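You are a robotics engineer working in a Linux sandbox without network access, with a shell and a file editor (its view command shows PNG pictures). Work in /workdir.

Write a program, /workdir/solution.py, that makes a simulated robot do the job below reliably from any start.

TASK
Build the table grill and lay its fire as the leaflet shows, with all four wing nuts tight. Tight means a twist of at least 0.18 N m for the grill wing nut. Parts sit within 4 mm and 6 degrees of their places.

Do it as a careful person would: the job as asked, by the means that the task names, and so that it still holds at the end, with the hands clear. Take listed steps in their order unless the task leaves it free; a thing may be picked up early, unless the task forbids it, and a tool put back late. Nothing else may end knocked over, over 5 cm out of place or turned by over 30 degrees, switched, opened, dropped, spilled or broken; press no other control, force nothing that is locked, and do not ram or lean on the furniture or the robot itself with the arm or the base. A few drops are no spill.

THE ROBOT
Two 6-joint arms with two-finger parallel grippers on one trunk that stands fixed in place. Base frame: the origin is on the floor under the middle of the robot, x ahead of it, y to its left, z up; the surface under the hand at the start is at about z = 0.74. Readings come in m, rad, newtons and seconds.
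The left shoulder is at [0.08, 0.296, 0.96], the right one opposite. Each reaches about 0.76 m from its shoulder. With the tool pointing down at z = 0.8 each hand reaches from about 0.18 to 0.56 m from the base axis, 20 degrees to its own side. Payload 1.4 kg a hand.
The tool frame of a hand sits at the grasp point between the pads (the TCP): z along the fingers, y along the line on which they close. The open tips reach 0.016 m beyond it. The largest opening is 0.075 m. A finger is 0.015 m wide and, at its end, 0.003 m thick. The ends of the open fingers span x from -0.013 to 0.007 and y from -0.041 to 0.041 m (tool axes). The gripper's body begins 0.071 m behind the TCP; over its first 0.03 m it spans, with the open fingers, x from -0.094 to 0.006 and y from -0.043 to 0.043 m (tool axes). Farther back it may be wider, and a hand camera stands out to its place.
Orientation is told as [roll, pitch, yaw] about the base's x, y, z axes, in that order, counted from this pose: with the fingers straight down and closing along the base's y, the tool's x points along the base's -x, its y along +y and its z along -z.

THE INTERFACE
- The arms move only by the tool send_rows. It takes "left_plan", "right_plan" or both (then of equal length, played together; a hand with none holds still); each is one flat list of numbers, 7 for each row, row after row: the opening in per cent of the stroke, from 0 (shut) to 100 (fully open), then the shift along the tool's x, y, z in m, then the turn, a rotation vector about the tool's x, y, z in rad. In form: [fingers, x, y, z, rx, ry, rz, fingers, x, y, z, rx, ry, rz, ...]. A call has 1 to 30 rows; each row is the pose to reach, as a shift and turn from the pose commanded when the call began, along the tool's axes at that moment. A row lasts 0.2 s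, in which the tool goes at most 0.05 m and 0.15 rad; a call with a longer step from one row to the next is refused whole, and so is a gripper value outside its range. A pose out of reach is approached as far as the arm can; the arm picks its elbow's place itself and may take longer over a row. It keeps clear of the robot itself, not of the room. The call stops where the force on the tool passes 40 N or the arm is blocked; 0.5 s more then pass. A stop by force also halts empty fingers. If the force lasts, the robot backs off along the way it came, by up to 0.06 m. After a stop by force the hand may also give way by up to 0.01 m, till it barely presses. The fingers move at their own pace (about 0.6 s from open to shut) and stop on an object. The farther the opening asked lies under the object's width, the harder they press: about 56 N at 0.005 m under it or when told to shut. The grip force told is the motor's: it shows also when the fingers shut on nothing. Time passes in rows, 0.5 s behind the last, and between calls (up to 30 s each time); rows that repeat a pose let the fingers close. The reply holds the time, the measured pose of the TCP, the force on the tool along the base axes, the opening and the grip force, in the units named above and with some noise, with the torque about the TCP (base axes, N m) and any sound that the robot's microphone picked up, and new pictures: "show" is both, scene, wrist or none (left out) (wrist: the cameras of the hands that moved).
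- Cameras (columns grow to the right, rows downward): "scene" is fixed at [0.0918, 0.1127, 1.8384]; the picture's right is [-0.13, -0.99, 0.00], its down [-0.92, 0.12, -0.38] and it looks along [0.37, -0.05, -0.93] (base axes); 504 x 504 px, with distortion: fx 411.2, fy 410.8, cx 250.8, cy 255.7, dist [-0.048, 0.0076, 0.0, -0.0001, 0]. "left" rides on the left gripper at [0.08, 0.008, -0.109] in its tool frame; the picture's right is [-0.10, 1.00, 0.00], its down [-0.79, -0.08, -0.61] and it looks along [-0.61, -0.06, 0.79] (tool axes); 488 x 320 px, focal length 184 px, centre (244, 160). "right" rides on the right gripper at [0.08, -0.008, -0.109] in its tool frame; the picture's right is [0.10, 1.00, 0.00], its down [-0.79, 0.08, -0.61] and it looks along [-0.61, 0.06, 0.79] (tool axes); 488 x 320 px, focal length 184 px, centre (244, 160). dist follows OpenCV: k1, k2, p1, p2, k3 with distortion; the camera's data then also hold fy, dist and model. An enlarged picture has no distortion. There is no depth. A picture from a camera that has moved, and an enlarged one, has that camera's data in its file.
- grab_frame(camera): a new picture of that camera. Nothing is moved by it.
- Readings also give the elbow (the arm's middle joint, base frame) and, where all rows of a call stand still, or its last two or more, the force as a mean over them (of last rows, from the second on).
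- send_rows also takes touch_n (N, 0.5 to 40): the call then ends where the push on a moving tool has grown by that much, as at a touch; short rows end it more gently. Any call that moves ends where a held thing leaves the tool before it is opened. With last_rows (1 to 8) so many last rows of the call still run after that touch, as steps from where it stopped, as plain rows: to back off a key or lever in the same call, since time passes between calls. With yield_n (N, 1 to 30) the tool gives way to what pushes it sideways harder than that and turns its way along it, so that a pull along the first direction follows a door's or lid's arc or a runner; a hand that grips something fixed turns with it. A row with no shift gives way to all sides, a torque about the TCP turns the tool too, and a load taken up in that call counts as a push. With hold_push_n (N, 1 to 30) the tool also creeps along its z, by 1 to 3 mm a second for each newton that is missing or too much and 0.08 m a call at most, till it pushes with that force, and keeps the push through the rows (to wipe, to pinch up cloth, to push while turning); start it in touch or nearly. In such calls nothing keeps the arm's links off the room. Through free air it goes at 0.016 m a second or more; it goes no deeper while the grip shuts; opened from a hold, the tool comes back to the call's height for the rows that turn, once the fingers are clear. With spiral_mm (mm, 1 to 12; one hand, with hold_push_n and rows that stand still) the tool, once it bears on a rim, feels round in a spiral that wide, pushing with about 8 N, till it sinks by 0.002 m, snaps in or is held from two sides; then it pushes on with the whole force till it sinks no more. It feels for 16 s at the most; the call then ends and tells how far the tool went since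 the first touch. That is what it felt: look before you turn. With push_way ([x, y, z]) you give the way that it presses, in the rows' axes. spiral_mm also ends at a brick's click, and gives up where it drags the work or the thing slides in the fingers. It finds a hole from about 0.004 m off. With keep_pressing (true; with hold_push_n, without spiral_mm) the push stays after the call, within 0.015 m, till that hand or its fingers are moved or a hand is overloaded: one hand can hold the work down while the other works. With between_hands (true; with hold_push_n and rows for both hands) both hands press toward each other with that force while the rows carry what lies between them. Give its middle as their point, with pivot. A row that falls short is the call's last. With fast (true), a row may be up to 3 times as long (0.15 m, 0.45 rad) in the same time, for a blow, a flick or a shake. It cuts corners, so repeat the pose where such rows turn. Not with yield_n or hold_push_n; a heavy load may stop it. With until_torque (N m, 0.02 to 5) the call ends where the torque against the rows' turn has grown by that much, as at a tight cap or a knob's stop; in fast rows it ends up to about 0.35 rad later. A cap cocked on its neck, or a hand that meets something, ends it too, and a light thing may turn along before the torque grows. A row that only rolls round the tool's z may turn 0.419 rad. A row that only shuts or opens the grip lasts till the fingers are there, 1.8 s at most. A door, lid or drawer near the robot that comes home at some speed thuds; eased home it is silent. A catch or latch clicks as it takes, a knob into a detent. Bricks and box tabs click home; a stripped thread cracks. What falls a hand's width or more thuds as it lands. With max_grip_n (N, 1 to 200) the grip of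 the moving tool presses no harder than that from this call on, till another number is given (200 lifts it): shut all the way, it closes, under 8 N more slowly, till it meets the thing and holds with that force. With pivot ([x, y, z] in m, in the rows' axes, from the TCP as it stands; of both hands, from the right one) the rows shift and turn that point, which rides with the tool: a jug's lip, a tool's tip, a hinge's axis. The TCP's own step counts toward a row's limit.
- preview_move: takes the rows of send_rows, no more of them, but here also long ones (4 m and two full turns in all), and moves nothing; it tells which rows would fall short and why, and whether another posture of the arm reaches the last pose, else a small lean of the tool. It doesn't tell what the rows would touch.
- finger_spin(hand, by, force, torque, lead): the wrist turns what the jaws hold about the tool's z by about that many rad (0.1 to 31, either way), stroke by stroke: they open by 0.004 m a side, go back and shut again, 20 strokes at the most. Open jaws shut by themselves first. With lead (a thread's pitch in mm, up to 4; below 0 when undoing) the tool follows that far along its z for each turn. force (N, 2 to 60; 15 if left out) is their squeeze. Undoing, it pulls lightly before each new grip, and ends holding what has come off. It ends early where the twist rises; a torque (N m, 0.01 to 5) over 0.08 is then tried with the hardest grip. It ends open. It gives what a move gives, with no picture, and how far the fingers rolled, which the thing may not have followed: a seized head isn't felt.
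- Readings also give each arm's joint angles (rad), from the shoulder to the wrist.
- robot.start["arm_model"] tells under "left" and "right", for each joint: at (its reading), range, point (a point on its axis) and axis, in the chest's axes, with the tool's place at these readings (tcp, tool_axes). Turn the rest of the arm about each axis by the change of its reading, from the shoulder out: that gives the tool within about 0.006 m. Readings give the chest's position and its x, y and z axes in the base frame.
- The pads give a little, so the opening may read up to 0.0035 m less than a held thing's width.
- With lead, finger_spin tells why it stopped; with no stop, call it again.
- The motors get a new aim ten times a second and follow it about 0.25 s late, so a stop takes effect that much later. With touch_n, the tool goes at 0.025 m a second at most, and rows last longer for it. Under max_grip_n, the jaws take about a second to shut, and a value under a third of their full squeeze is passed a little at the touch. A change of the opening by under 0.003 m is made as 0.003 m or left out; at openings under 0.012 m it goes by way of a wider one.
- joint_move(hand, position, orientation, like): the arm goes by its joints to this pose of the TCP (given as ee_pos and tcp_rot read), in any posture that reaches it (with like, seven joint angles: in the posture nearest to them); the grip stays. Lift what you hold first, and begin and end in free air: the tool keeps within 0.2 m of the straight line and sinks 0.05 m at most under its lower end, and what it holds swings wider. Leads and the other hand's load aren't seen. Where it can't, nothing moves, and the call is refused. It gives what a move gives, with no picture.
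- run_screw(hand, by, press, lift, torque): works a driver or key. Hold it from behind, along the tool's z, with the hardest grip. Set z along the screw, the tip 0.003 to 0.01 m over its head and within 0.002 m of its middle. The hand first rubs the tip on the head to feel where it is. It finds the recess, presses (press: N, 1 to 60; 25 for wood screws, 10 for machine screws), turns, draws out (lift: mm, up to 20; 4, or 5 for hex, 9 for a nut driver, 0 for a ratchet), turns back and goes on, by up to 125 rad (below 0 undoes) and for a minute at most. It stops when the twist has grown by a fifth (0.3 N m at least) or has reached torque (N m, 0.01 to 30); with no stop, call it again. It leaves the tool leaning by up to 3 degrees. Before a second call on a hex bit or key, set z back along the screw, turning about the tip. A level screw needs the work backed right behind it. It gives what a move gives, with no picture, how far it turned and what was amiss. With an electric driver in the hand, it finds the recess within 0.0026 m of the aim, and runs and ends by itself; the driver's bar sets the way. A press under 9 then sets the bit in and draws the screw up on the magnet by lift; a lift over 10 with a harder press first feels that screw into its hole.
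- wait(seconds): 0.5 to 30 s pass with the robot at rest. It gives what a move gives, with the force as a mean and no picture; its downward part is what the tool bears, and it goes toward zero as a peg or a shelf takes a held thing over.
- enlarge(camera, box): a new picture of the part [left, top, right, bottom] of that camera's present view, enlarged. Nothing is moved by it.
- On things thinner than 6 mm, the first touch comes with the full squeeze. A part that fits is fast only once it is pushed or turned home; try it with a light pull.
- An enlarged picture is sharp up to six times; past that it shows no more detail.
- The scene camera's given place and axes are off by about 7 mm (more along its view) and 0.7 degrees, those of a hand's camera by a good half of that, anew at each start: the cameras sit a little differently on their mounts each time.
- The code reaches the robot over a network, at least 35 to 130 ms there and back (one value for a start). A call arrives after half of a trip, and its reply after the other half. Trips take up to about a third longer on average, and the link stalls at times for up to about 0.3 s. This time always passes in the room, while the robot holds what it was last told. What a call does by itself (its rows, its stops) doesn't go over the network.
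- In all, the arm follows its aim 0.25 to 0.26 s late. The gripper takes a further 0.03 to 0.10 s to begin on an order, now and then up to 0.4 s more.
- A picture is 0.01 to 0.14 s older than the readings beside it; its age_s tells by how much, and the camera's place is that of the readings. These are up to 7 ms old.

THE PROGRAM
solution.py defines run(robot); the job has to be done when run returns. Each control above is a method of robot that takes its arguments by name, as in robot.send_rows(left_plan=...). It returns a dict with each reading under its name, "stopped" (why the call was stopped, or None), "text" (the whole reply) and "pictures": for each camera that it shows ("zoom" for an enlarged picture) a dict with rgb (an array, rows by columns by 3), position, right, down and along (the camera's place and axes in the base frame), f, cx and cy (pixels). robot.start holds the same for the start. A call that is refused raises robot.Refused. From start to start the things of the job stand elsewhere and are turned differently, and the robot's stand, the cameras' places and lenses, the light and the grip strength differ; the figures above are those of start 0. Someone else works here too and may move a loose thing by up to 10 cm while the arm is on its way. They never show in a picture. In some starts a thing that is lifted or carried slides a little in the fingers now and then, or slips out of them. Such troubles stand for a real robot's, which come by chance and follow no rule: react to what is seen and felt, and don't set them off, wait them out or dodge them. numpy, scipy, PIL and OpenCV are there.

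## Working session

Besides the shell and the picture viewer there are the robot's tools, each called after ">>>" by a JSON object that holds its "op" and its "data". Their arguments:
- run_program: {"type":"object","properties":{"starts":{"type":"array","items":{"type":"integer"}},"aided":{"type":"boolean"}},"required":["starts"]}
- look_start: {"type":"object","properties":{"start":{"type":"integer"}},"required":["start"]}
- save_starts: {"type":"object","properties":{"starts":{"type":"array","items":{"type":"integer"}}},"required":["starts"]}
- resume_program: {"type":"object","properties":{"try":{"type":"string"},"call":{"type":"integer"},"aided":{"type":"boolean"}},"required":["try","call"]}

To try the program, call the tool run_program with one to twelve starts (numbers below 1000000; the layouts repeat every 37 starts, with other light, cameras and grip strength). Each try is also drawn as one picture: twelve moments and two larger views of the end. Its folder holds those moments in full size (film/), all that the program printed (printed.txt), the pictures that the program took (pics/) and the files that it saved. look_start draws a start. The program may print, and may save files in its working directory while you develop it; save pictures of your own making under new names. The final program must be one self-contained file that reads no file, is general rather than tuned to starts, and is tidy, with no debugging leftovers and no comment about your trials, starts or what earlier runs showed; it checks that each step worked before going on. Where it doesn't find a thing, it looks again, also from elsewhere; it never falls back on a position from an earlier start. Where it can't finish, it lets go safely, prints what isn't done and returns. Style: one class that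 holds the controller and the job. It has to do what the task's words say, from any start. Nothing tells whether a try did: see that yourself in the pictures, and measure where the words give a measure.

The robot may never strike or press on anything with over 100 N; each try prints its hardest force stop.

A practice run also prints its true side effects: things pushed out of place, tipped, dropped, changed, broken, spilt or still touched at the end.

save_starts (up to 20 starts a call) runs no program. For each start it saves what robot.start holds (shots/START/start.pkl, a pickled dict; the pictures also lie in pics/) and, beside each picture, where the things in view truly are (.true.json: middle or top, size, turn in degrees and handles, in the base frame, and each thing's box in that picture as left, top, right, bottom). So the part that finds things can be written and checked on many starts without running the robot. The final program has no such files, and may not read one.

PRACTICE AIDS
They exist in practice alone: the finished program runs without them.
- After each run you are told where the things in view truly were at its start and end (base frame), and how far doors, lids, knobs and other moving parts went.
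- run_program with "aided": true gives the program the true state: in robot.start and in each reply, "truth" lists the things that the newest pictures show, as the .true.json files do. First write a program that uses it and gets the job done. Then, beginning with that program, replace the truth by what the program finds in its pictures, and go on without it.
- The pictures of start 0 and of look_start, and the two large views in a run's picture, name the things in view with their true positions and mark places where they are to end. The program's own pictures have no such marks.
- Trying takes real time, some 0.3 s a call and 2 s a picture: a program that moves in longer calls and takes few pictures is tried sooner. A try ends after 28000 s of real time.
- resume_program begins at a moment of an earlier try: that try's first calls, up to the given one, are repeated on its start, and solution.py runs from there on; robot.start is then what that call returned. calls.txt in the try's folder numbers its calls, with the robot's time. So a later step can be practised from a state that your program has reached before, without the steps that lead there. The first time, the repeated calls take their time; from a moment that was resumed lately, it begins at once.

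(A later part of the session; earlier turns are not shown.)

```bash
cd /workdir && diff /tmp/src_bak_063/8_work.py src/8_work.py; for f in 1_geometry 2_parts 3_vision 4_arm 5_job 6_find 7_plan; do echo == $f; diff /tmp/src_bak_063/$f.py src/$f.py; done
```

```text
34c34
<     def grasp(self, plan, squeeze):
---
>     def grasp(self, plan):
41c41
<         self.set_fingers(arm, 0, max_grip_n=squeeze)
---
>         self.set_fingers(arm, 0, max_grip_n=KINDS[part.kind].squeeze)
52,57c52,61
<     def draw_up(self, arm, level, forces):
<         """Draw the held part up its stand, with one of these forces after the other, till the tool is at a level."""
<         start = self.where(arm.tool)
<         for force in forces:
<             self.move(arm, raised(start, level - start[2, 3]), 0.25, learn=0, force=force)
<             if self.where(arm.tool)[2, 3] > level - 0.001:
---
>     def draw_out(self, plan, stand):
>         """Draw the held part up out of its stand, ever harder, or else leave it there.
> 
>         One that is held aslant jams in the stand unless it is pressed upright just enough, so that push is varied.
>         """
>         arm, start = plan.arm, self.where(plan.arm.tool)
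>         across = plan.origin[:3, 1] * np.sign((plan.take - plan.hold)[1, 2].round(3))
>         for n in range(24):
>             self.move(arm, raised(start, 0.025), 0.25, learn=0, force=UP * (1 + n) + across * (7 + 5 * np.sin(2 * n)))
>             if (self.where(arm.tool) - start)[2, 3] > 0.024:
59c63,66
<         raise RuntimeError(f"the {arm.held.kind} sticks in its stand")
---
>         self.move(arm, start, 0.25, learn=0)
>         self.let_go(arm, stand)
>         plan.part.place = inv(self.where(stand)) @ plan.origin
>         raise RuntimeError(f"the {plan.part.kind} sticks in its stand")
62,70c69,71
<         """Grip a part and lift it.
< 
<         One that is taken aslant from a stand would jam there, so it is held lightly and pressed upright till it is
<         nearly out.
<         """
<         arm, part, squeeze = plan.arm, plan.part, KINDS[plan.part.kind].squeeze
<         stood = part.parent not in (None, self.plate)
<         across = self.where(part)[:3, 1] * np.sign((plan.take - plan.hold)[1, 2].round(3))
<         lightly = stood and across.any()
---
>         """Grip a part and lift it."""
>         arm, part = plan.arm, plan.part
>         stand = part.parent if part.parent is not self.plate else None
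72,82c73,78
<         self.grasp(plan, 15 if lightly else squeeze)
<         part.seat, level = None, self.where(arm.tool)[2, 3]
<         if lightly:
<             upright = across * min(0.18 * self.reply[f"{arm.name}_grip_force"], 4)
<             self.draw_up(arm, level + 0.012, [UP * 0.4 * n + upright * (1 + 0.4 * np.sin(2 * n)) for n in range(20)])
<             self.drive(arm, [arm.joints.q], learn=0)
<             self.set_fingers(arm, 0, max_grip_n=squeeze)
<         if stood:
<             self.draw_up(arm, level + 0.025, [UP * (1 + 1.5 * n) + across * 0.5 * n * (n % 2) for n in range(18)])
<         for _ in range(3 if stood else 1):
<             self.withdraw(arm, 0.02 if stood else HOVER, learn=0.8)
---
>         self.grasp(plan)
>         part.seat = None
>         if stand:
>             self.draw_out(plan, stand)
>         for _ in range(3 if stand else 1):
>             self.withdraw(arm, 0.02 if stand else HOVER, learn=0.8)
113c109
<         self.grasp(plan, KINDS[part.kind].squeeze)
---
>         self.grasp(plan)
== 1_geometry
== 2_parts
== 3_vision
163,164c163,164
< SWEEP = np.array([(0.6, -0.1), (0.6, -0.36), (0.42, -0.36), (0.25, -0.36), (0.25, -0.1), (0.42, -0.1),
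<                   (0.42, 0.18), (0.25, 0.18), (0.25, 0.46), (0.42, 0.46), (0.6, 0.46), (0.6, 0.18)])
---
> SWEEP = np.array([(0.6, 0.04), (0.6, -0.15), (0.6, -0.36), (0.42, -0.36), (0.25, -0.36), (0.25, -0.1), (0.42, -0.1),
>                   (0.42, 0.18), (0.25, 0.18), (0.25, 0.46), (0.42, 0.46), (0.6, 0.46), (0.6, 0.24)])
== 4_arm
142c142
<             axis = 2.8 * middle[2, :3] if name == "nut" else np.eye(3)[0]
---
>             axis = {"nut": 2.8 * middle[2, :3], "shield": 1.6 * middle[0, :3]}.get(name, np.eye(3)[0])
== 5_job
== 6_find
12a13,17
>     def drawn_on(self, thing):
>         """Whether a thing is a stand that lacks some of its load, so that it would not be known again."""
>         load = KINDS[thing.kind].load
>         return load and len(self.group(thing)) <= len(load[2])
> 
15,17c20,21
<         stand = thing.parent in self.all(f"{thing.kind} stand") and thing.parent
<         if stand and len(self.group(stand)) > len(self.all(thing.kind)):
<             thing = stand
---
>         if thing.parent in self.all(f"{thing.kind} stand") and not self.drawn_on(thing.parent):
>             thing = thing.parent
81c85,87
<         self.gather(self.picture_of(self.scene, corners, zoom=2.9 * 411 / lens["f"]), names, 0.55, fallen=fallen)
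---
>         view = self.picture_of(self.scene, corners, zoom=2.9 * 411 / lens["f"])
>         self.gather(view, names, 0.55, fallen=fallen)
>         self.gather(view, [name for name in names if KINDS[name].load], 0.45)  # wood shows faintly on the table's wood
119c125
<             if fit.score < 0.42 and shown == 1:
---
>             if fit.score < 0.42 and shown == 1 and not self.drawn_on(thing):
177c183
<             self.lay(self.plate, flat(*spot[:2, 3], TABLE, yaw), 5)
---
>             self.lay(self.plate, flat(*spot[:2, 3], TABLE, yaw), 25)
197a204,205
>                     self.park(arm)
>                     self.look(self.scene, self.plate, 0.1)  # it tells a shift of the plate from an error of the arm
== 7_plan
```

```bash
cd /workdir && cat src/6_find.py && sed -n 125,165p src/4_arm.py
```

```text
    # ------------------------------------------------------------ finding the things

    def all(self, name):
        return [thing for thing in self.things if thing.kind == name]

    def missing(self):
        """How many things of each kind are not known at present, the big ones first."""
        names = "plate, leaflet, bowl, rack, grate, pan, shield stand, leg stand, handle, log, nut, lighter".split(", ")
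        names += [KINDS[stand].load[0] for stand in ("leg stand", "shield stand") if self.all(stand)]
        counts = {name: len(getattr(KINDS[name], "seats", [0])) - len(self.all(name)) for name in names}
        return {name: count for name, count in counts.items() if count > 0}

    def drawn_on(self, thing):
        """Whether a thing is a stand that lacks some of its load, so that it would not be known again."""
        load = KINDS[thing.kind].load
        return load and len(self.group(thing)) <= len(load[2])

    def forget(self, thing, mistaken=True):
        """Give up a thing, to look for it first where it was thought to be, and warily if that was mistaken."""
        if thing.parent in self.all(f"{thing.kind} stand") and not self.drawn_on(thing.parent):
            thing = thing.parent
        if mistaken and thing.parent is None:
            self.phantoms.append(thing)
        self.clues.insert(0, (thing.kind, self.where(thing)[:2, 3]))
        self.things = [other for other in self.things if other is not thing and other.parent is not thing]
        for arm in self.arms:
            if arm.held is thing:
                arm.held, arm.bias = None, arm.empty_bias

    def distance(self, point):
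        """How far a point is from the nearer arm's foot."""
        return min(norm(point[:2] - arm.foot[:2, 3]) for arm in self.arms)

    def stock(self, stand, view=None):
        """Enter missing parts in the empty places of their stand; with a view, only those that it shows there."""
        name, _, spots = KINDS[stand.kind].load
        for spot in np.array(spots) * MM:
            if name in self.missing() and all(norm(part.place[:3, 3] - spot) > 0.01 for part in self.group(stand)[1:]):
                part = self.add_thing(name, stand, pose(spot), spread_of((0.6, 0.6, 0.2), (10, 10, 20)))
                if view and self.measure(view, part, least=0.6, wide=True).score < 0.6:
                    self.things.remove(part)

    def adopt(self, view, name, place, rest, askew):
        """Enter a thing that a view shows at this place, with its load if it is a stand."""
        thing, upright = self.add_thing(name, None, place, 1.5 * ASKEW), place @ inv(rest)
        if not askew:
            self.lay(thing, flat(*upright[:2, 3], TABLE, yaw_of(upright)) @ rest, 12)
        if KINDS[name].load:
            self.stock(thing)
        self.measure(view, thing, least=0.2)
        self.sites.append(upright[:2, 3])
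        if name == "plate":
            self.plate = thing

    def gather(self, view, names, least, area=WORK_AREA, fallen=False, lodged=False):
        """Enter those missing things of these kinds that a view shows; with fallen, however they lie."""
        for name in [name for name in self.missing() if name in names]:
            eye, screens, found = self.where(view.camera), self.screens(view.camera), []
            phantoms, count = [old.place for old in self.phantoms if old.kind == name], self.missing().get(name, 0)
            for rest, askew in lies_of(name, fallen, lodged):
                for merit, place in recognise(view, eye, name, screens, area, rest, 2 * (count + 2 - askew), askew):
                    false = sum(norm((old - place)[:2, 3]) + norm((old - place)[2, :3]) / 8 < 0.025 for old in phantoms)
                    found.append((merit - 0.12 * min(false, 2) - 0.07 * askew, place, rest, askew))
            for merit, place, rest, askew in sorted(found, key=lambda find: 0.1 * (find[2][2, 2] < 0.7) - find[0]):
                if merit > least and name in self.missing() and self.possible(name, place, askew):
                    if merit * exposure(view, name, inv(eye) @ place, self.screens(view.camera)) > least:
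                        self.adopt(view, name, place, rest, askew)
            for stand in self.all(f"{name} stand"):
                self.stock(stand, view)

    def possible(self, name, place, askew):
        """Whether a kind of thing can be at a place: within reach, in no other thing and, if askew, held up."""
        body = KINDS[name].body
        points = apply(place, np.r_[body.cloud, body.inner])
        gap = min(clearance(body, apply(inv(place), self.cloud())),
                  *(clearance(thing.body, apply(inv(self.where(thing)), points)) for thing in self.things))
        near = self.distance(place[:3, 3]) < 0.7 + body.high[:2].max()
        return near and gap > -0.006 and not (askew and abs(min(gap, points[:, 2].min() - TABLE)) > 0.006)

    def survey(self, names, fallen=False):
        """Look for things with the scene camera."""
        self.park(*self.arms)
        lens = self.robot.start["pictures"]["scene"]
        corners = np.vstack([block(*WORK_AREA.T, (TABLE, TABLE + 0.05)), (0.85, 0, 1.0)])
        view = self.picture_of(self.scene, corners, zoom=2.9 * 411 / lens["f"])
        self.gather(view, names, 0.55, fallen=fallen)
        self.gather(view, [name for name in names if KINDS[name].load], 0.45)  # wood shows faintly on the table's wood

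    def viewpoints(self, arm, target, distance):
        """Tool poses from which the hand's camera sees a point past the fingers, with their costs, the best first."""
        heading = np.arctan2(*(target - arm.foot[:3, 3])[1::-1])
        sighted = arm.mount[:3, 3] + distance * np.array([-0.29, 0, 0.957])
        tools = np.array([tool_pose(target, heading + yaw, tilt) @ pose(-sighted)
                          for yaw in np.arange(-1.75, 1.8, 0.25) for tilt in np.arange(-0.3, 0.8, 0.15)])
        room = leeway(self.posture(arm, tools))
        slant = np.arccos((((tools @ arm.mount)[:, 2, 3] - target[2]) / distance).clip(-1, 1))
        costs = slant ** 2 + 3 * (0.25 - room).clip(0)
        cloud = self.hazards(arm)
        load = arm.held and (arm.held.body, arm.held.place)
        return ((costs[i], tools[i]) for i in np.argsort(costs)[:120]
                if room[i] > 0.05 and hand_clearance(tools[i], STROKE, cloud, load, 0.04) > 0.03)

    def visit(self, target, distance):
        """Bring the free hand's camera that is best placed for it over a point. Gives its arm, if one gets there."""
        choices = [(*found, arm) for arm in self.arms if not arm.held
                   for found in islice(self.viewpoints(arm, target, distance), 1)]
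        if not choices:
            return None
        _, tool, arm = min(choices, key=lambda choice: choice[0])
        self.open_to(arm, STROKE)
        self.travel(arm, tool)
        return arm

    def scan(self, spot, names=(), least=0.6, fallen=False, lodged=False):
        """Check the things round a spot of the table with a hand's camera, and look for missing ones there."""
        arm = self.visit(np.r_[spot[:2], TABLE], 0.32)
        if not arm:
            return
        view, lost = self.picture(arm.camera, ((0, 0), (488, 300)), 1.9), []
        near = [thing for thing in self.things if thing.parent is None and thing.kind not in ("trunk", "leaflet")
                and norm(thing.place[:2, 3] - spot[:2]) < 0.2]
        for thing in near:
            fit = self.measure(view, thing, least=0.55, wide=True)
            shown = exposure(view, thing.kind, fit.T, self.screens(view.camera, self.group(thing)))
            if fit.score < 0.42 and shown == 1 and not self.drawn_on(thing):
                lost.append(thing.kind)
                if thing is not self.plate:
                    self.forget(thing)
        self.gather(view, set(names) & {"leaflet"}, least)
        area = np.clip(spot[:2] + np.array([[-1], [1]]) * (0.14 if lodged else 0.22), *WORK_AREA)
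        self.gather(view, [*names, *lost], least, area, fallen, lodged)
        if "plate" in lost:
            self.find_plate()

    def confirm(self, part, least, lodged):
        """Find a part that was seen from afar anew from near by, where it shows better how it lies."""
        arm = self.visit(part.place[:3, 3], 0.21)
        if arm:
            view = self.picture_of(arm.camera, self.corners(part), 0.07, zoom=2.9)
            self.things.remove(part)
            count = len(self.things)
            self.gather(view, [part.kind], least, part.place[:2, 3] + np.array([[-0.06], [0.06]]), True, lodged)
            if len(self.things) == count:
                self.phantoms.append(part)

    def search(self, names, fallen=False, sweeps=1):
        """Look for the missing things of these kinds: where they were, from above, on other things, then all over."""
        def scan(spots, least, lodged=False):
            for spot in spots:
                known = list(self.things)
                wanted = [name for name in self.missing() if name in names and (name in ORDER or not lodged)]
                if wanted and spot is None:
                    self.survey(wanted, fallen)
                elif wanted:
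                    self.scan(spot, wanted, least, fallen, lodged)
                for part in [thing for thing in self.things if thing not in known]:
                    if fallen and part.kind in ORDER and not part.parent and part.body.high[0] < 0.03:
                        self.confirm(part, least - 0.1, lodged)

        def nearest(spots):
            return sorted(spots, key=lambda spot: sum(norm(spot - clue) for clue in clues))

        clues = [spot for name, spot in self.clues if name in names][:2]
        scan(clues and [*clues, None], 0.6)
        big = [thing for thing in self.things[1:] if fallen and not thing.parent and 0.06 < thing.body.high[0] < 0.13]
        for least, shift in [(0.6, np.zeros(2)), (0.47, np.array([0.05, 0.1]))][:sweeps]:
            spots = nearest([*clues, *SWEEP] + shift)
            scan(spots[:4], least)
            scan(nearest(thing.place[:2, 3] + shift / 3 for thing in big)[:3], least, True)
            scan(spots[4:], least)
        self.clues = [(name, spot) for name, spot in self.clues if name in self.missing()]

    def find_plate(self):
        """Find the foot plate again, with all that stands on it, after it has been shifted."""
        place = self.where(self.plate)
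        arm = self.visit(place[:3, 3], 0.32)
        view = self.picture_of(arm.camera if arm else self.scene, self.corners(self.plate), 0.12)
        screens = self.screens(view.camera, self.group(self.plate))
        area = place[:2, 3] + np.array([[-0.13], [0.13]])
        spots = [spot for _, spot in recognise(view, self.where(view.camera), "plate", screens, area)]
        for spot in [*spots, place]:
            yaw = yaw_of(place) + wrap(yaw_of(spot) - yaw_of(place), PI)
            self.lay(self.plate, flat(*spot[:2, 3], TABLE, yaw), 25)
            if self.measure(view, self.plate, least=0.55).score > 0.55:
                return
        raise RuntimeError("the foot plate is not found again")

    def calibrate(self, arm):
        """Learn where the fingers are in the camera's view, then the arm's errors from views of the foot plate."""
        self.travel(arm, tool_pose((0.3, 0.33 * arm.side, 0.89), 0, -0.25))
        for opening in (STROKE, 0.025, 0.05):
            self.set_fingers(arm, opening)
            view = self.picture(arm.camera, ((164, 105), (324, 210)), 3)
            view.faint = 0.14
            self.measure(view, arm.tool, list(zip(FINGER_TIPS, finger_places(arm.width))), 0.3)
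        done = []
        for distance in (0.30, 0.25, 0.22):
            tools = [tool for _, tool in islice(self.viewpoints(arm, self.where(self.plate)[:3, 3], distance), 40)]
            if tools:
                done.append(max(tools, key=lambda tool: min([norm(rotvec(inv(tool) @ t)) for t in done], default=0)))
                self.travel(arm, done[-1])
                if self.look(arm.camera, self.plate, margin=0.05 / len(done)).score < SEEN:
                    self.find_plate()
                    self.park(arm)
                    self.look(self.scene, self.plate, 0.1)  # it tells a shift of the plate from an error of the arm

    def best_of(self, view, thing, places, spread):
        """Measure a thing from that one of these places from which it fits a view best; if none does, it stays."""
        before, fits = (thing.place, self.cov.copy()), []
        self.doubt(thing, spread)
        for thing.place in places:
            fits.append(self.fit(view, thing, [(thing.body, np.eye(4))], self.screens(view.camera, [thing])))
        most = max(len(fit.points) for fit in fits)
        thing.place = places[np.argmax([fit.score * min(len(fit.points), 0.5 * most) for fit in fits])]
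        fit = self.measure(view, thing)
        if fit.score < SEEN:
            thing.place, self.cov = before
        return fit

    def examine(self, view, part, wide=True):
        """Measure a part; a doubtful nut, whose hub fits in any turn, is tried in other turns as well."""
        fit = self.measure(view, part, least=KINDS[part.kind].seen, wide=wide)
        if part.kind == "nut" and fit.score < 0.63 and len(fit.points):
            places = [part.place @ flat(0, 0, 0, turn) for turn in np.arange(-4, 4) * PI / 8]
            return self.best_of(view, part, places, spread_of(1.5, (0, 0, 120)))
        return fit
    """All tool poses that take and that then hold a kind of part (in its frame), with the widths and the costs.

    One that has fallen over may be taken from all round, and with the very ends of the fingers; these take the
    fallen shield by its long edges.
    """
    this, grips = KINDS[name], []
    tilts = np.radians(np.arange(-180, 180, 7.5) if fallen else np.arange(-60, 61, 7.5))
    listed = this.grips + this.aslant + this.lying * fallen
    if fallen and name == "shield":
        listed = []
        for x, face, heading, tilt in product((0, 18, -18), (PI / 2, -PI / 2), (0, PI), tilts[abs(tilts) < 0.9]):
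            tool = pose((x * MM, 0, 0.049), (face, 0, 0)) @ pointing(heading, tilt, 0)
            grips.append((tool, tool, 0.058, abs(x) / 18))
    for grip, side, tilt, short in product(listed, (PI / 2, -PI / 2), tilts, range(1 + fallen)):
        *point, angle, width, cost = grip
        middle, back = tool_pose(np.array(point) * MM, angle + side, tilt), pose(-PAD - UP * 0.003 * short)
        if hand_clearance(pose(UP) @ middle @ back, (width + 3) * MM, this.body.cloud + UP, far=0.001) > -0.001:
            axis = {"nut": 2.8 * middle[2, :3], "shield": 1.6 * middle[0, :3]}.get(name, np.eye(3)[0])
            for lean in [0] if grip in this.grips else LEANS:
                grips.append((middle @ pose(turn=lean * axis) @ back, middle @ back, width * MM,
                              cost + short + this.toll * abs(lean)))
    return [np.array(column) for column in zip(*grips)]


def pointing(heading, lean, roll):
    """The tool's pose with the shut fingers' ends on the origin, leaning so that they point along a heading."""
    turn = pose(turn=lean * np.array([np.sin(heading), -np.cos(heading), 0])) @ tool_pose((0, 0, 0), heading + roll)
    ends = apply(turn, FINGER_ENDS)
    return pose(-ends[ends[:, 2] < ends[:, 2].min() + 0.0005].mean(0)) @ turn


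def riding(tool, way):
    """How much (0 to 1) fingers that end on the origin tend to ride up on an edge when they move a way."""
    roots = apply(tool, FINGER_ROOTS)
    return np.sin(np.arctan2(roots @ way, roots[:, 2]).max().clip(0, PI / 2)) ** 2


def between(start, end, shares):
    """Poses on the straight way from one pose to another."""
    turn = rotvec(inv(start) @ end)
    return np.array([pose(start[:3, 3] + share * (end - start)[:3, 3], (start @ pose(turn=share * turn))[:3, :3])
```

```bash
cd /workdir && cat src/5_job.py
```

```text
# ---------------------------------------------------------------- the controller and the job

class GrillBuilder:
    """Keeps the estimate of robot and parts, moves the arms and carries out the leaflet's steps.

    A frame has a parent (none for the room), a place in it, and a slice of the filter's covariance.
    """

    def __init__(self, robot):
        self.robot = robot
        self.frames, self.things, self.cov = [], [], np.zeros((0, 0))
        self.plate, self.reply, self.drags = None, robot.start, 0
        self.sites, self.clues, self.phantoms, self.tried = [], [], [], []
        self.scene = self.add_frame("scene", None, told_pose(robot.start["pictures"]["scene"]), spread_of(7, 12))
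        self.arms = [self.add_arm(name, side) for name, side in (("left", 1), ("right", -1))]
        self.add_thing("trunk", None, np.eye(4), spread_of(0.1, 0.1))

    # ------------------------------------------------------------ the estimate

    def add_frame(self, name, parent, place, spread, **more):
        first = len(self.cov)
        self.cov = block_diag(self.cov, np.diag(np.square(spread)))
        self.frames.append(Bag(at=slice(first, len(self.cov)), name=name, parent=parent, place=place, **more))
        return self.frames[-1]

    def add_thing(self, name, parent, place, spread):
        self.things.append(self.add_frame(f"{name} {len(self.frames)}", parent, place, spread, kind=name,
                                          body=KINDS[name].body, seat=None, turned=0.0, tight=False))
        return self.things[-1]

    def add_arm(self, name, side):
        start = self.robot.start
        foot = pose(np.add(start["chest position"], start["arm_model"][name]["point"][0]))
        told = self.told_tool(start, name)
        mount = inv(told) @ told_pose(start["pictures"][name])
        q = joints_for(inv(foot) @ told)
        base = self.add_frame(f"{name} base", None, foot, spread_of(3, 10))
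        joints = self.add_frame(f"{name} joints", base, None, JOINT_ERRORS.ravel(), q=q, errors=np.zeros((4, 6)))
        tool = self.add_frame(f"{name} tool", joints, np.eye(4), spread_of(5, 35))
        camera = self.add_frame(name, tool, mount, spread_of((3, 3, 6), 6))
        return Bag(name=name, side=side, foot=foot, mount=mount, base=base, joints=joints, tool=tool, camera=camera,
                   aim=None, bias=np.zeros(6), friction=FRICTION, opening=STROKE, width=start[f"{name}_grip_width"],
                   held=None, plan=None, empty_bias=None, parked=False)

    @staticmethod
    def told_tool(reply, name):
        return pose(reply[f"{name}_ee_pos"], Rotation.from_euler("xyz", reply[f"{name}_tcp_rot"]).as_matrix()) @ DOWN

    def where(self, frame):
        """A frame's pose in the room."""
        if frame is None:
            return np.eye(4)
        if frame.place is None:
            return self.where(frame.parent) @ chain(frame.q + self.joint_error(frame))[0]
        return self.where(frame.parent) @ frame.place

    @staticmethod
    def joint_error(joints):
        return (joints.errors * error_weights(joints.q)).sum(0)

    def influence(self, frame):
        """How each of the filter's errors moves a frame, as a step of the room."""
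        if frame is None:
            return np.zeros((6, len(self.cov)))
        moves = self.influence(frame.parent)
        if frame.place is None:
            _, points, axes = chain(frame.q + self.joint_error(frame))
            turns = carry(self.where(frame.parent)) @ np.c_[np.cross(points, axes), axes].T
            moves[:, frame.at] = np.hstack([turns * weights for weights in error_weights(frame.q)])
        else:
            moves[:, frame.at] = carry(self.where(frame))
        return moves

    def correct(self, change):
        for frame in self.frames:
            if frame.place is None:
                frame.errors = frame.errors + change[frame.at].reshape(4, 6)
            else:
                frame.place = frame.place @ step(change[frame.at])

    def doubt(self, frame, spread, about=np.eye(4)):
        """Add uncertainty to a frame, given at a pose in its own axes."""
        moves = carry(about) * spread
        self.cov[frame.at, frame.at] += moves @ moves.T

    def put(self, frame, parent, place, spread, about=np.eye(4)):
        """Start the estimate of a frame anew."""
        frame.parent, frame.place = parent, place
        self.cov[frame.at] = self.cov[:, frame.at] = 0
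        self.doubt(frame, spread, about)

    def lay(self, thing, place, within=3):
        """Start the estimate of a thing anew as lying on the table, within so many mm of a pose."""
        self.put(thing, None, place, spread_of((within, within, 0.2), (2, 2, 50)), pose(turn=place[:3, :3].T))

    def note_posture(self, arm, told):
        """Take a new reading of the tool; the passing joint errors fade with the way that was gone."""
        joints = arm.joints
        q = joints_for(inv(arm.foot) @ told)
        if np.isnan(q).any():
            return
        keep = np.repeat(np.exp(-abs(q - joints.q).sum() / np.array([np.inf, np.inf, 1.0, 0.006])), 6)
        joints.q, joints.errors = q, joints.errors * keep.reshape(4, 6)
        self.cov[joints.at] *= keep[:, None]
        self.cov[:, joints.at] *= keep
        self.cov[joints.at, joints.at] += np.diag(JOINT_ERRORS.ravel() ** 2 * (1 - keep ** 2))

    # ------------------------------------------------------------ seeing

    def picture(self, camera, box, zoom):
        """A view of a box of a camera's picture, pieced together from enlargements."""
        size = np.array(self.robot.start["pictures"][camera.name]["rgb"].shape[1::-1])
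        low, high = np.clip(box, 0, size)
        tile = np.ceil(size / np.clip((size / np.maximum(high - low, 1)).min(), zoom, 5.9))
        spare = np.maximum(tile - (high - low), 0) / 2
        first, last = np.clip([low - spare, high + spare - tile], 0, size - tile)
        counts = np.ceil((last - first - 4).clip(0) / (tile - 6)).astype(int) + 1
        tiles = [self.robot.enlarge(camera=camera.name, box=[int(n) for n in (u, v, u + tile[0], v + tile[1])])
                 ["pictures"]["zoom"] for u in np.linspace(first[0], last[0], counts[0])
                 for v in np.linspace(first[1], last[1], counts[1])]
        view = view_of(tiles)
        view.camera = camera
        for arm in self.arms:
            if camera is arm.camera:
                self.note_posture(arm, view.told @ inv(arm.mount))
        return view

    def picture_of(self, camera, points, margin=0.008, zoom=1.9):
        """A view that holds these points of the room as far as the camera sees them."""
        lens = self.robot.start["pictures"][camera.name]
        seen = apply(inv(self.where(camera)), points)
        pixels = project(Bag(f=lens["f"], centre=np.array([lens["cx"], lens["cy"]])), seen)
        border = margin * lens["f"] / max(seen[:, 2].mean(), 0.1) + 2
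        low, high = pixels.min(0) - border, pixels.max(0) + border
        if camera is not self.scene:
            high[1] = min(high[1], 240)
        return self.picture(camera, (low, high), zoom)

    def screens(self, camera, without=()):
        """What may stand in a camera's way: the things and the hands."""
        back = inv(self.where(camera))
        found = [(thing.body, back @ self.where(thing), 0.0003) for thing in self.things if thing not in without]
        for arm in self.arms:
            tool = back @ self.where(arm.tool)
            if arm.tool not in without:
                found += [(body, tool @ place, 0.001) for body, place in zip(FINGERS, finger_places(arm.width))]
                found.append((HOUSING if camera is arm.camera else PALM, tool, 0.002))
            if camera is not arm.camera and not arm.parked:
                _, points, axes = chain(arm.joints.q)
                for start, end in zip(points[1:3], points[2:4]):
                    along = (end - start) / norm(end - start)
                    limb = pose(start, np.c_[along, axes[1], np.cross(along, axes[1])])
                    found.append((LIMB, back @ arm.foot @ limb, 0))
        return found

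    def group(self, thing):
        """A thing with all that rides on it."""
        return [thing] + [other for other in self.things if other.parent is thing]

    def pinched(self, frame):
        """Whether a frame is the shield, held by its faces: its hand sees it on edge, and it can only slide flat."""
        return any(arm.held is frame and frame.kind == "shield" and arm.width < 0.02 for arm in self.arms)

    def fit(self, view, frame, items, screens):
        """Fit items to a view, within what the estimate allows for their frame."""
        eye, T = self.where(view.camera), self.where(frame)
        moves = carry(inv(T)) @ (self.influence(frame) - self.influence(view.camera))
        corners = np.vstack([apply(place, body.box) for body, place in items])
        ray = np.r_[corners.mean(0) - apply(inv(T), eye[:3, 3]), 0, 0, 0]
        size = norm(np.ptp(corners, axis=0))
        # The models are good to a tenth of a millimetre or two, which tells the more on the distance.
        blur = 0.0002 + 0.0003 * norm(ray)
        noise = np.diag(np.r_[[blur] * 3, [blur / size] * 3] ** 2) + np.outer(ray, ray) * (blur / size) ** 2
        if self.pinched(frame) and frame.parent is view.camera.parent:
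            noise += np.diag(spread_of((10, 0, 10), (0, 200, 0)) ** 2)
        spread = np.linalg.cholesky(moves @ self.cov @ moves.T + noise)
        fit = align(view, items, inv(eye) @ T, spread, screens)
        fit.gain = self.cov @ moves.T @ np.linalg.inv(spread).T
        fit.step = spread @ fit.moved
        return fit

    def measure(self, view, frame, items=None, least=SEEN, wide=False):
        """Update the estimate by a frame's fit in a view. Gives the fit; its score is under least if it failed.

        With wide, a doubtful fit is tried again as if the thing had shifted and the arm erred more than is usual.
        """
        members = [frame] if items else self.group(frame)
        items = items or [(part.body, np.eye(4) if part is frame else part.place) for part in members]
        screens = self.screens(view.camera, members)
        fit = self.fit(view, frame, items, screens)
        if wide and fit.score < 0.7:
            before = self.cov.copy()
            self.unsettle(frame, view.camera)
            second = self.fit(view, frame, items, screens)
            if second.score > max(fit.score + 0.07, least) and len(second.points) > 0.6 * len(fit.points):
                fit = second
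            else:
                self.cov = before
        # After a long step the fit is repeated, since the filter is linear only over short ones.
        if fit.score >= least and (norm(fit.step[:3]) > 0.004 or norm(fit.step[3:]) > 0.03):
            self.correct(fit.gain @ fit.moved)
            fit = self.fit(view, frame, items, self.screens(view.camera, members))
        if fit.score >= least:
            self.correct(fit.gain @ fit.moved)
            self.cov -= fit.gain @ (np.eye(6) - np.linalg.inv(fit.information)) @ fit.gain.T
        return fit

    def unsettle(self, thing, camera):
        """Allow for a thing's having slid in the fingers or on its support, and for an unusual error of the arm."""
        for arm in self.arms:
            if thing is arm.held:
                spread = spread_of((3, 1, 3), (50, 100, 50)) * (ALONG_PADS if self.pinched(thing) else 1)
                return self.doubt(thing, spread, inv(thing.place) @ pose(PAD))
        spread = spread_of(2, 50) if thing.parent else spread_of((3, 3, 0.2), (2, 2, 40))
        self.doubt(thing, spread, pose(turn=self.where(thing)[:3, :3].T))
        for arm in self.arms:
            if camera is arm.camera:
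                slow = arm.joints.at.start + np.arange(12, 18)
                self.cov[slow, slow] += 0.008 ** 2

    def corners(self, *things):
        return np.vstack([apply(self.where(thing), thing.body.box) for thing in things])

    def look(self, camera, thing, margin=0.008):
        """Picture a thing and measure it. Gives the fit."""
        return self.measure(self.picture_of(camera, self.corners(thing), margin), thing, wide=True)

    # ------------------------------------------------------------ moving

    def call(self, control, **arguments):
        reply = self.reply = getattr(self.robot, control)(**arguments)
        for arm in self.arms:
            self.note_posture(arm, self.told_tool(reply, arm.name))
            arm.width = reply[f"{arm.name}_grip_width"]
        for arm in self.arms:
            if arm.held and (arm.width < 0.0007 or "left the tool" in (reply["stopped"] or "")):
                arm.aim, part = None, arm.held
                self.forget(part)
                raise RuntimeError(f"the {part.kind} slipped out of the fingers")
        return reply

    def posture(self, arm, tool):
        """The joint readings at which the tool truly has this pose, or these poses."""
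        q = joints_for(inv(self.where(arm.base)) @ tool @ inv(arm.tool.place), 0.008)
        return q - self.joint_error(arm.joints)

    def tools_at(self, arm, postures):
        base, error = self.where(arm.base), self.joint_error(arm.joints)
        return np.array([base @ chain(q + error)[0] @ arm.tool.place for q in postures])

    def anchor(self, arm):
        """Give the arm its aim outright, since rows count from a command that may have drifted from it.

        After a stop, the aim is where the arm stands.
        """
        if arm.aim is None:
            arm.aim = np.clip(arm.joints.q + arm.bias, *LIMITS)
        T = arm.foot @ chain(arm.aim)[0] @ DOWN
        with suppress(self.robot.Refused):
            self.call("joint_move", hand=arm.name, position=T[:3, 3].tolist(),
                      orientation=Rotation.from_matrix(T[:3, :3]).as_euler("xyz").tolist())

    def send(self, arm, aims, **options):
        """Send one row for each of these aims of the joints. Gives the reason if the robot stopped them."""
        if arm.aim is None:
            self.anchor(arm)
        scale = 3 if options.get("fast") else 1
        path, aims = [arm.aim], np.clip(aims, LIMITS[0] + 0.01, LIMITS[1] - 0.01)
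        for aim, length in zip(aims, row_lengths([arm.aim, *aims], 0.047 * scale, 0.143 * scale)):
            path += list(np.linspace(path[-1], aim, int(length) + 2)[1:])
        for first in range(0, len(path) - 1, 30):
            start = inv(chain(path[first])[0])
            rows = [(100 * arm.opening / STROKE, *unstep(start @ chain(q)[0])) for q in path[first + 1:][:30]]
            reply = self.call("send_rows", **{f"{arm.name}_plan": np.ravel(rows).tolist()}, **options)
            if reply["stopped"] or "out of reach" in reply["text"]:
                arm.aim = None
                return reply["stopped"] or "out of reach"
        arm.aim = path[-1]
        return None

    def drive(self, arm, postures, speed=1.0, learn=0.3, force=(0, 0, 0), **options):
        """Follow a path of postures; each moving joint is aimed ahead by what its friction holds it back."""
        if arm.aim is None:
            self.anchor(arm)
        arm.parked = False
        start = trail = arm.joints.q
        aims, play = [], 0.0012
        for q in paced([start, *postures], speed):
            trail = np.clip(trail, q - play, q + play)
            aims.append(q + arm.bias + arm.friction * (q - trail) / play + bearing(q, force))
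        stopped = self.send(arm, aims, **options)
        if not stopped:
            miss = np.where(abs(q - start) > 0.01, q - arm.joints.q, 0).clip(-0.05 * learn, 0.05 * learn)
            arm.bias = np.clip(arm.bias + learn * miss, -0.06, 0.06)
            if not arm.held:
                arm.friction = np.clip(arm.friction + 0.1 * miss * (q - trail) / play, 0.4 * FRICTION, 2 * FRICTION)
        return stopped

    def straight(self, arm, tool, start=None):
        """Postures along the straight way of the tool to a pose."""
        start = self.where(arm.tool) if start is None else start
        way = unstep(inv(start) @ tool)
        count = int(max(norm(way[:3]) / 0.01, norm(way[3:]) / 0.08)) + 1
        return self.posture(arm, between(start, tool, np.arange(1, count + 1) / count))

    def move(self, arm, tool, speed=0.5, **options):
        """Move the tool straight to a pose."""
        postures = self.straight(arm, tool)
        if leeway(postures).min() < -0.01:
            raise RuntimeError(f"the {arm.name} arm cannot reach its aim")
        return self.drive(arm, postures, speed, **options)

    def nudge(self, arm, tool, points, upward):
        """Bring points of the tool's frame to where that pose has them, by as few joints as pays."""
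        _, pivots, axes = chain(arm.joints.q + self.joint_error(arm.joints))
        back = inv(self.where(arm.base))
        here = apply(back @ self.where(arm.tool), points)
        weights = np.array([1, 1, upward]) / np.sqrt(len(points))
        miss = ((apply(back @ tool, points) - here) * weights).ravel()
        levers = np.array([(np.cross(axis, here - pivot) * weights).ravel() for pivot, axis in zip(pivots, axes)]).T
        choices = []
        for joints in (np.arange(1, 64)[:, None] >> np.arange(6)) & 1:
            used = levers * joints
            change = np.linalg.solve(used.T @ used + 0.01 ** 2 * np.eye(6), used.T @ miss)
            choices.append((norm(miss - used @ change) ** 2 + ((used * LANDING) ** 2).sum() / 2, change))
        return self.drive(arm, [arm.joints.q + min(choices, key=lambda choice: choice[0])[1]])

    def miss(self, arm, tool, points, upward):
        """How far points of the tool's frame are at most from where that pose has them."""
        return norm((apply(tool, points) - apply(self.where(arm.tool), points)) * (1, 1, upward)).max()

    def settle(self, arm, tool, points, within, upward=1.0, tries=5):
        """Nudge till no point is farther than this from its place. Tells whether that was so from the first."""
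        for done in range(tries):
            miss = self.miss(arm, tool, points, upward)
            if miss < within:
                return done == 0
            if done == 1 and miss > 0.003:
                self.anchor(arm)
            self.nudge(arm, tool, points, upward)
        return False

    def set_fingers(self, arm, opening, **options):
        arm.opening = float(np.clip(opening, 0, STROKE))
        if arm.aim is None:
            self.anchor(arm)
        return self.send(arm, [arm.aim], **options)

    def cloud(self, *without):
        """Points on the known things."""
        return np.vstack([apply(self.where(thing), thing.body.cloud) for thing in self.things if thing not in without])

    def hazards(self, arm):
        """Points that a travelling hand keeps clear of; it stays high while a tall thing is not yet found."""
        clouds = [apply(self.where(other.tool), hand_cloud(other.width)) for other in self.arms
                  if other is not arm and other.held]
        if not (self.all("leg stand") and self.all("shield stand")):
            clouds.append(np.mgrid[0.42:0.75:0.01, -0.3:0.5:0.01, 0.835:0.84:0.01].reshape(3, -1).T)
        return np.vstack([self.cloud(arm.held), *clouds])

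    def lifted(self, arm, tool, level):
        """The tool raised to a level, and drawn toward the arm's foot if it cannot get there otherwise."""
        top = above(tool, max(level - tool[2, 3], 0))
        inward = (arm.foot - tool)[:3, 3] * (1, 1, 0)
        for pull in np.arange(0, 0.16, 0.015):
            for lean in (0, 0.15, 0.3):
                turn = pose(turn=lean * np.cross(UP, inward) / norm(inward))
                near = pose(top[:3, 3] + pull * inward / norm(inward), (turn @ top)[:3, :3])
                if leeway(self.posture(arm, near)) > 0.02:
                    return near
        return tool

    def route(self, arm, goal, room=0.02):
        """The lowest way through free air to a posture."""
        ends = self.tools_at(arm, [arm.joints.q, goal])
        cloud = self.hazards(arm)
        load = arm.held and (arm.held.body, arm.held.place)
        width, routes = max(arm.width, arm.opening), []
        for level in (TABLE, *(ends[:, 2, 3].min() + np.arange(0.02, 0.2, 0.025))):
            tops = [self.lifted(arm, end, level) for end in ends]
            path = [arm.joints.q, *self.straight(arm, tops[0], ends[0]), *self.straight(arm, tops[1], ends[1])[::-1]]
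            path = np.array([*path, goal])
            path = fine(path[leeway(path) > -0.05], 0.05)
            tools = self.tools_at(arm, path)
            rooms = np.array([hand_clearance(tool, width, cloud, load, room) for tool in tools])
            away = [norm((tools - end)[:, :2, 3]) for end in ends]
            needs = np.minimum(min(rooms[0], 0.005) + 0.4 * away[0], min(rooms[-1], 0.005) + 0.4 * away[1])
            routes.append(((rooms - needs.clip(None, room)).min(), path))
            if routes[-1][0] > -0.002:
                break
        spare, path = max(routes, key=lambda route: route[0])
        if spare < -0.8 * room:
            raise RuntimeError(f"the {arm.name} arm has no free way")
        return path[1:]

    def open_to(self, arm, opening):
        """Choose the opening for the next move; fingers that would meet something on their way are lifted first."""
        tool, cloud = self.where(arm.tool), self.cloud()
        if min(hand_clearance(tool, width, cloud) for width in np.linspace(arm.width, opening, 8)) < 0.002:
            self.withdraw(arm, 0.03)
        arm.opening = opening

    def travel(self, arm, tool):
        """Take the tool through free air to a pose, with the other arm out of the way unless it holds a part."""
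        self.park(*(other for other in self.arms if other is not arm and not other.held))
        goal = self.posture(arm, tool)
        if leeway(goal) < -0.01:
            raise RuntimeError(f"the {arm.name} arm cannot reach its aim")
        stopped = self.drive(arm, self.route(arm, goal))
        if stopped:
            raise RuntimeError(f"the {arm.name} arm was stopped on its way: {stopped}")
        self.anchor(arm)

    def park(self, *arms):
        """Swing arms aside, with their cameras turned to the table."""
        for arm in arms:
            if not arm.parked:
                aside = np.array([1.5 * arm.side, 0.2, 0.15, -0.35, -0.55 * arm.side, -1.9 * arm.side])
                arm.parked = not self.drive(arm, self.route(arm, aside))
```

```bash
cd /workdir && cat E.sh S.sh ld.py; ls -d */063* */064* 2>/dev/null | head -20; ls | head -120 | tr '\n' ' '; cat src/dev_x16.py src/dev_x8.py
```

```text
#!/bin/bash
# E.sh RUN a b : events between calls
awk -v a=$2 -v b=$3 '$1+0>=a && $1+0<=b' runs/$1/log.txt | grep -E "${P:-TROUBLE|FORGET|ADOPT|DRAG|dragged|STOP|failed|LEFT|LETFALL|PLAN|RELAY|RESULT}" | sed -E "s/  */ /g; s/\[ /[/g; s/RuntimeError//; s/'//g; s/ [0-9]+s / /; s/([0-9]{2,})\.[0-9]? ?\]/\1]/g; s/([0-9]{2,})\.[0-9]? /\1 /g; s/yaws.*lean/L/; s/shift_on, //" | cut -c1-${W:-130} | head -${N:-30}
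#!/bin/bash
for r in runs/$1_*; do echo -n "${r#runs/} "; grep -h LEFT $r/log.txt | cut -d' ' -f3- | tr '\n' ' '; grep "stroke.*True" $r/log.txt | sed -E 's/.*sum ([0-9.]+).* T ([0-9.]+) h ([-0-9.]+).*/\1:\2:\3/' | tr '\n' ' '; grep RESULT $r/log.txt | tail -1 | sed -E 's/.*RESULT//; s/  */ /g'| tr '\n' ' '; grep -h "set_in failed" $r/log.txt | sed -E "s/.*\('the //; s/'\)//; s/does not go //" | sort | uniq -c | tr -s ' \n' ' '; echo; done
import sys,pickle; sys.path.insert(0,'/workdir')
import importlib, numpy as np, subprocess
subprocess.run(['python3','/workdir/mk.py'],capture_output=True)
import lib
from lib import *
np.set_printoptions(precision=1,suppress=True,linewidth=200)
def load(run,n):
    st,n,start=pickle.load(open(f'/workdir/runs/{run}/ck/{n}.pkl','rb'))
    g=GrillBuilder.__new__(GrillBuilder); g.__dict__.update(st); g.robot=Bag(start=start)
    for f in g.frames:
        if hasattr(f,'kind'): f.body=KINDS[f.kind].body
    return g
import json,functools
@functools.cache
def zooms(run):
    import os
    p=sorted(int(f.split('_')[0]) for f in os.listdir(f'/workdir/runs/{run}/pics') if f.endswith('zoom.json'))
    return dict(zip((int(l.split()[0]) for l in open(f'/workdir/runs/{run}/calls.txt') if 'enlarge' in l),p))
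def tile(run,n):
    b=f'/workdir/runs/{run}/pics/%03d_zoom'%zooms(run)[n]; t=json.load(open(b+'.json')); t['rgb']=cv2.imread(b+'.png')[...,::-1]; return t
def view_at(g,run,n,arm):
    import os
    ts=[tile(run,n)]
    while n-1 in zooms(run) and not os.path.exists(f'/workdir/runs/{run}/o/%04d.jpg'%(n-1)) and len(ts)<12: n-=1; ts.insert(0,tile(run,n))
    v=lib.view_of(ts); v.camera=arm.camera if arm else g.scene
    if arm: g.note_posture(arm,v.told@inv(arm.mount))
    return v
def overlay(view,fits,path):
    im=(255*(np.clip(view.rgb,0,255)/255.)**.7).astype(np.uint8)[...,::-1].copy()
    for f in fits:
        for p,w in zip(project(view,apply(f.T,f.points)),f.fits):
            cv2.circle(im,tuple((p*16).round().astype(int).tolist()),8,(0,255,0) if w>.3 else (255,0,255),-1,cv2.LINE_AA,4)
    cv2.imwrite(path,im)
runs/063_start17
runs/063_start25
runs/063_start29
runs/063_start31
runs/063_start38
runs/063_start43
runs/063_start45
runs/063_start54
runs/064_start10
runs/064_start17
runs/064_start43
runs/064_start45
runs/064_start54
runs/064_start58
C.sh E.sh L.sh NOTES.md S.sh __pycache__ b1.py b2.py b3.py b4.py b5.py b6.py b7.py bench.py cal0.pkl cal2.pkl cal4.pkl cal5.pkl cand closeups.py crop.py cu.pkl dev.py dev2.py e1.py e10.py e11.py e12.py e13.py e14.py e15.py e2.py e20.py e21.py e22.py e23.py e24.py e25.py e26.py e27.py e28.py e29.py e3.py e30.py e31.py e32.py e33.py e34.py e35.py e4.py e5.py e6.py e7.py e8.py e9.py ed.py ev.sh geo.py kin.py lay ld.py lg.sh lib.py mk.py mont.py ov.py parfit.py parts.py pics plan.pkl runs shots solution.py src start0 sv.py t1.py t10.py t11.py t12.py t13.py t14.py t15.py t16.py t17.py t18.py t19.py t2.py t20.py t21.py t22.py t23.py t24.py t25.py t26.py t27.py t28.py t29.py t3.py t30.py t31.py t32.py t33.py t34.py t35.py t4.py t40.py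 t41.py t42.py t43.py t44.py t45.py t46.py t47.py t48.py t49.py t5.py t50.py t51.py t52.py def body(d):
    d.prepare(); d.guides=lambda name,seat:[]; plans=[]
    for T in sorted(turns_of('plate',np.eye(4)),key=lambda T:-(d.plate.place@T)[0,1]):
        seat=T@pose(np.array(KINDS['shield'].seats[0])*MM); d.seats=lambda name:[turns_of('shield',seat)]
        plans.append(d.plan_step('shield'))
    plan=plans[0] if plans[0] and plans[0].cost<plans[1].cost+4 else plans[1]
    d.take(plan); d.log('TAKEN')
    d.travel(plan.arm,d.steer(plan.arm,plan.seat,UP*.04)); d.sight(plan.arm,plan.seat)
    d.log('RESULT over seat',d.offset(plan.arm,plan.seat)*1000,'held',unstep(pose(-PAD)@plan.part.place@plan.hold@pose(PAD))*1000)
def run(robot): dev_run(robot,body,500)
def body(d):
    d.nt=0; d.log('LEFT',d.build()); d.finish()
def run(robot): dev_run(robot,body,7200)
```

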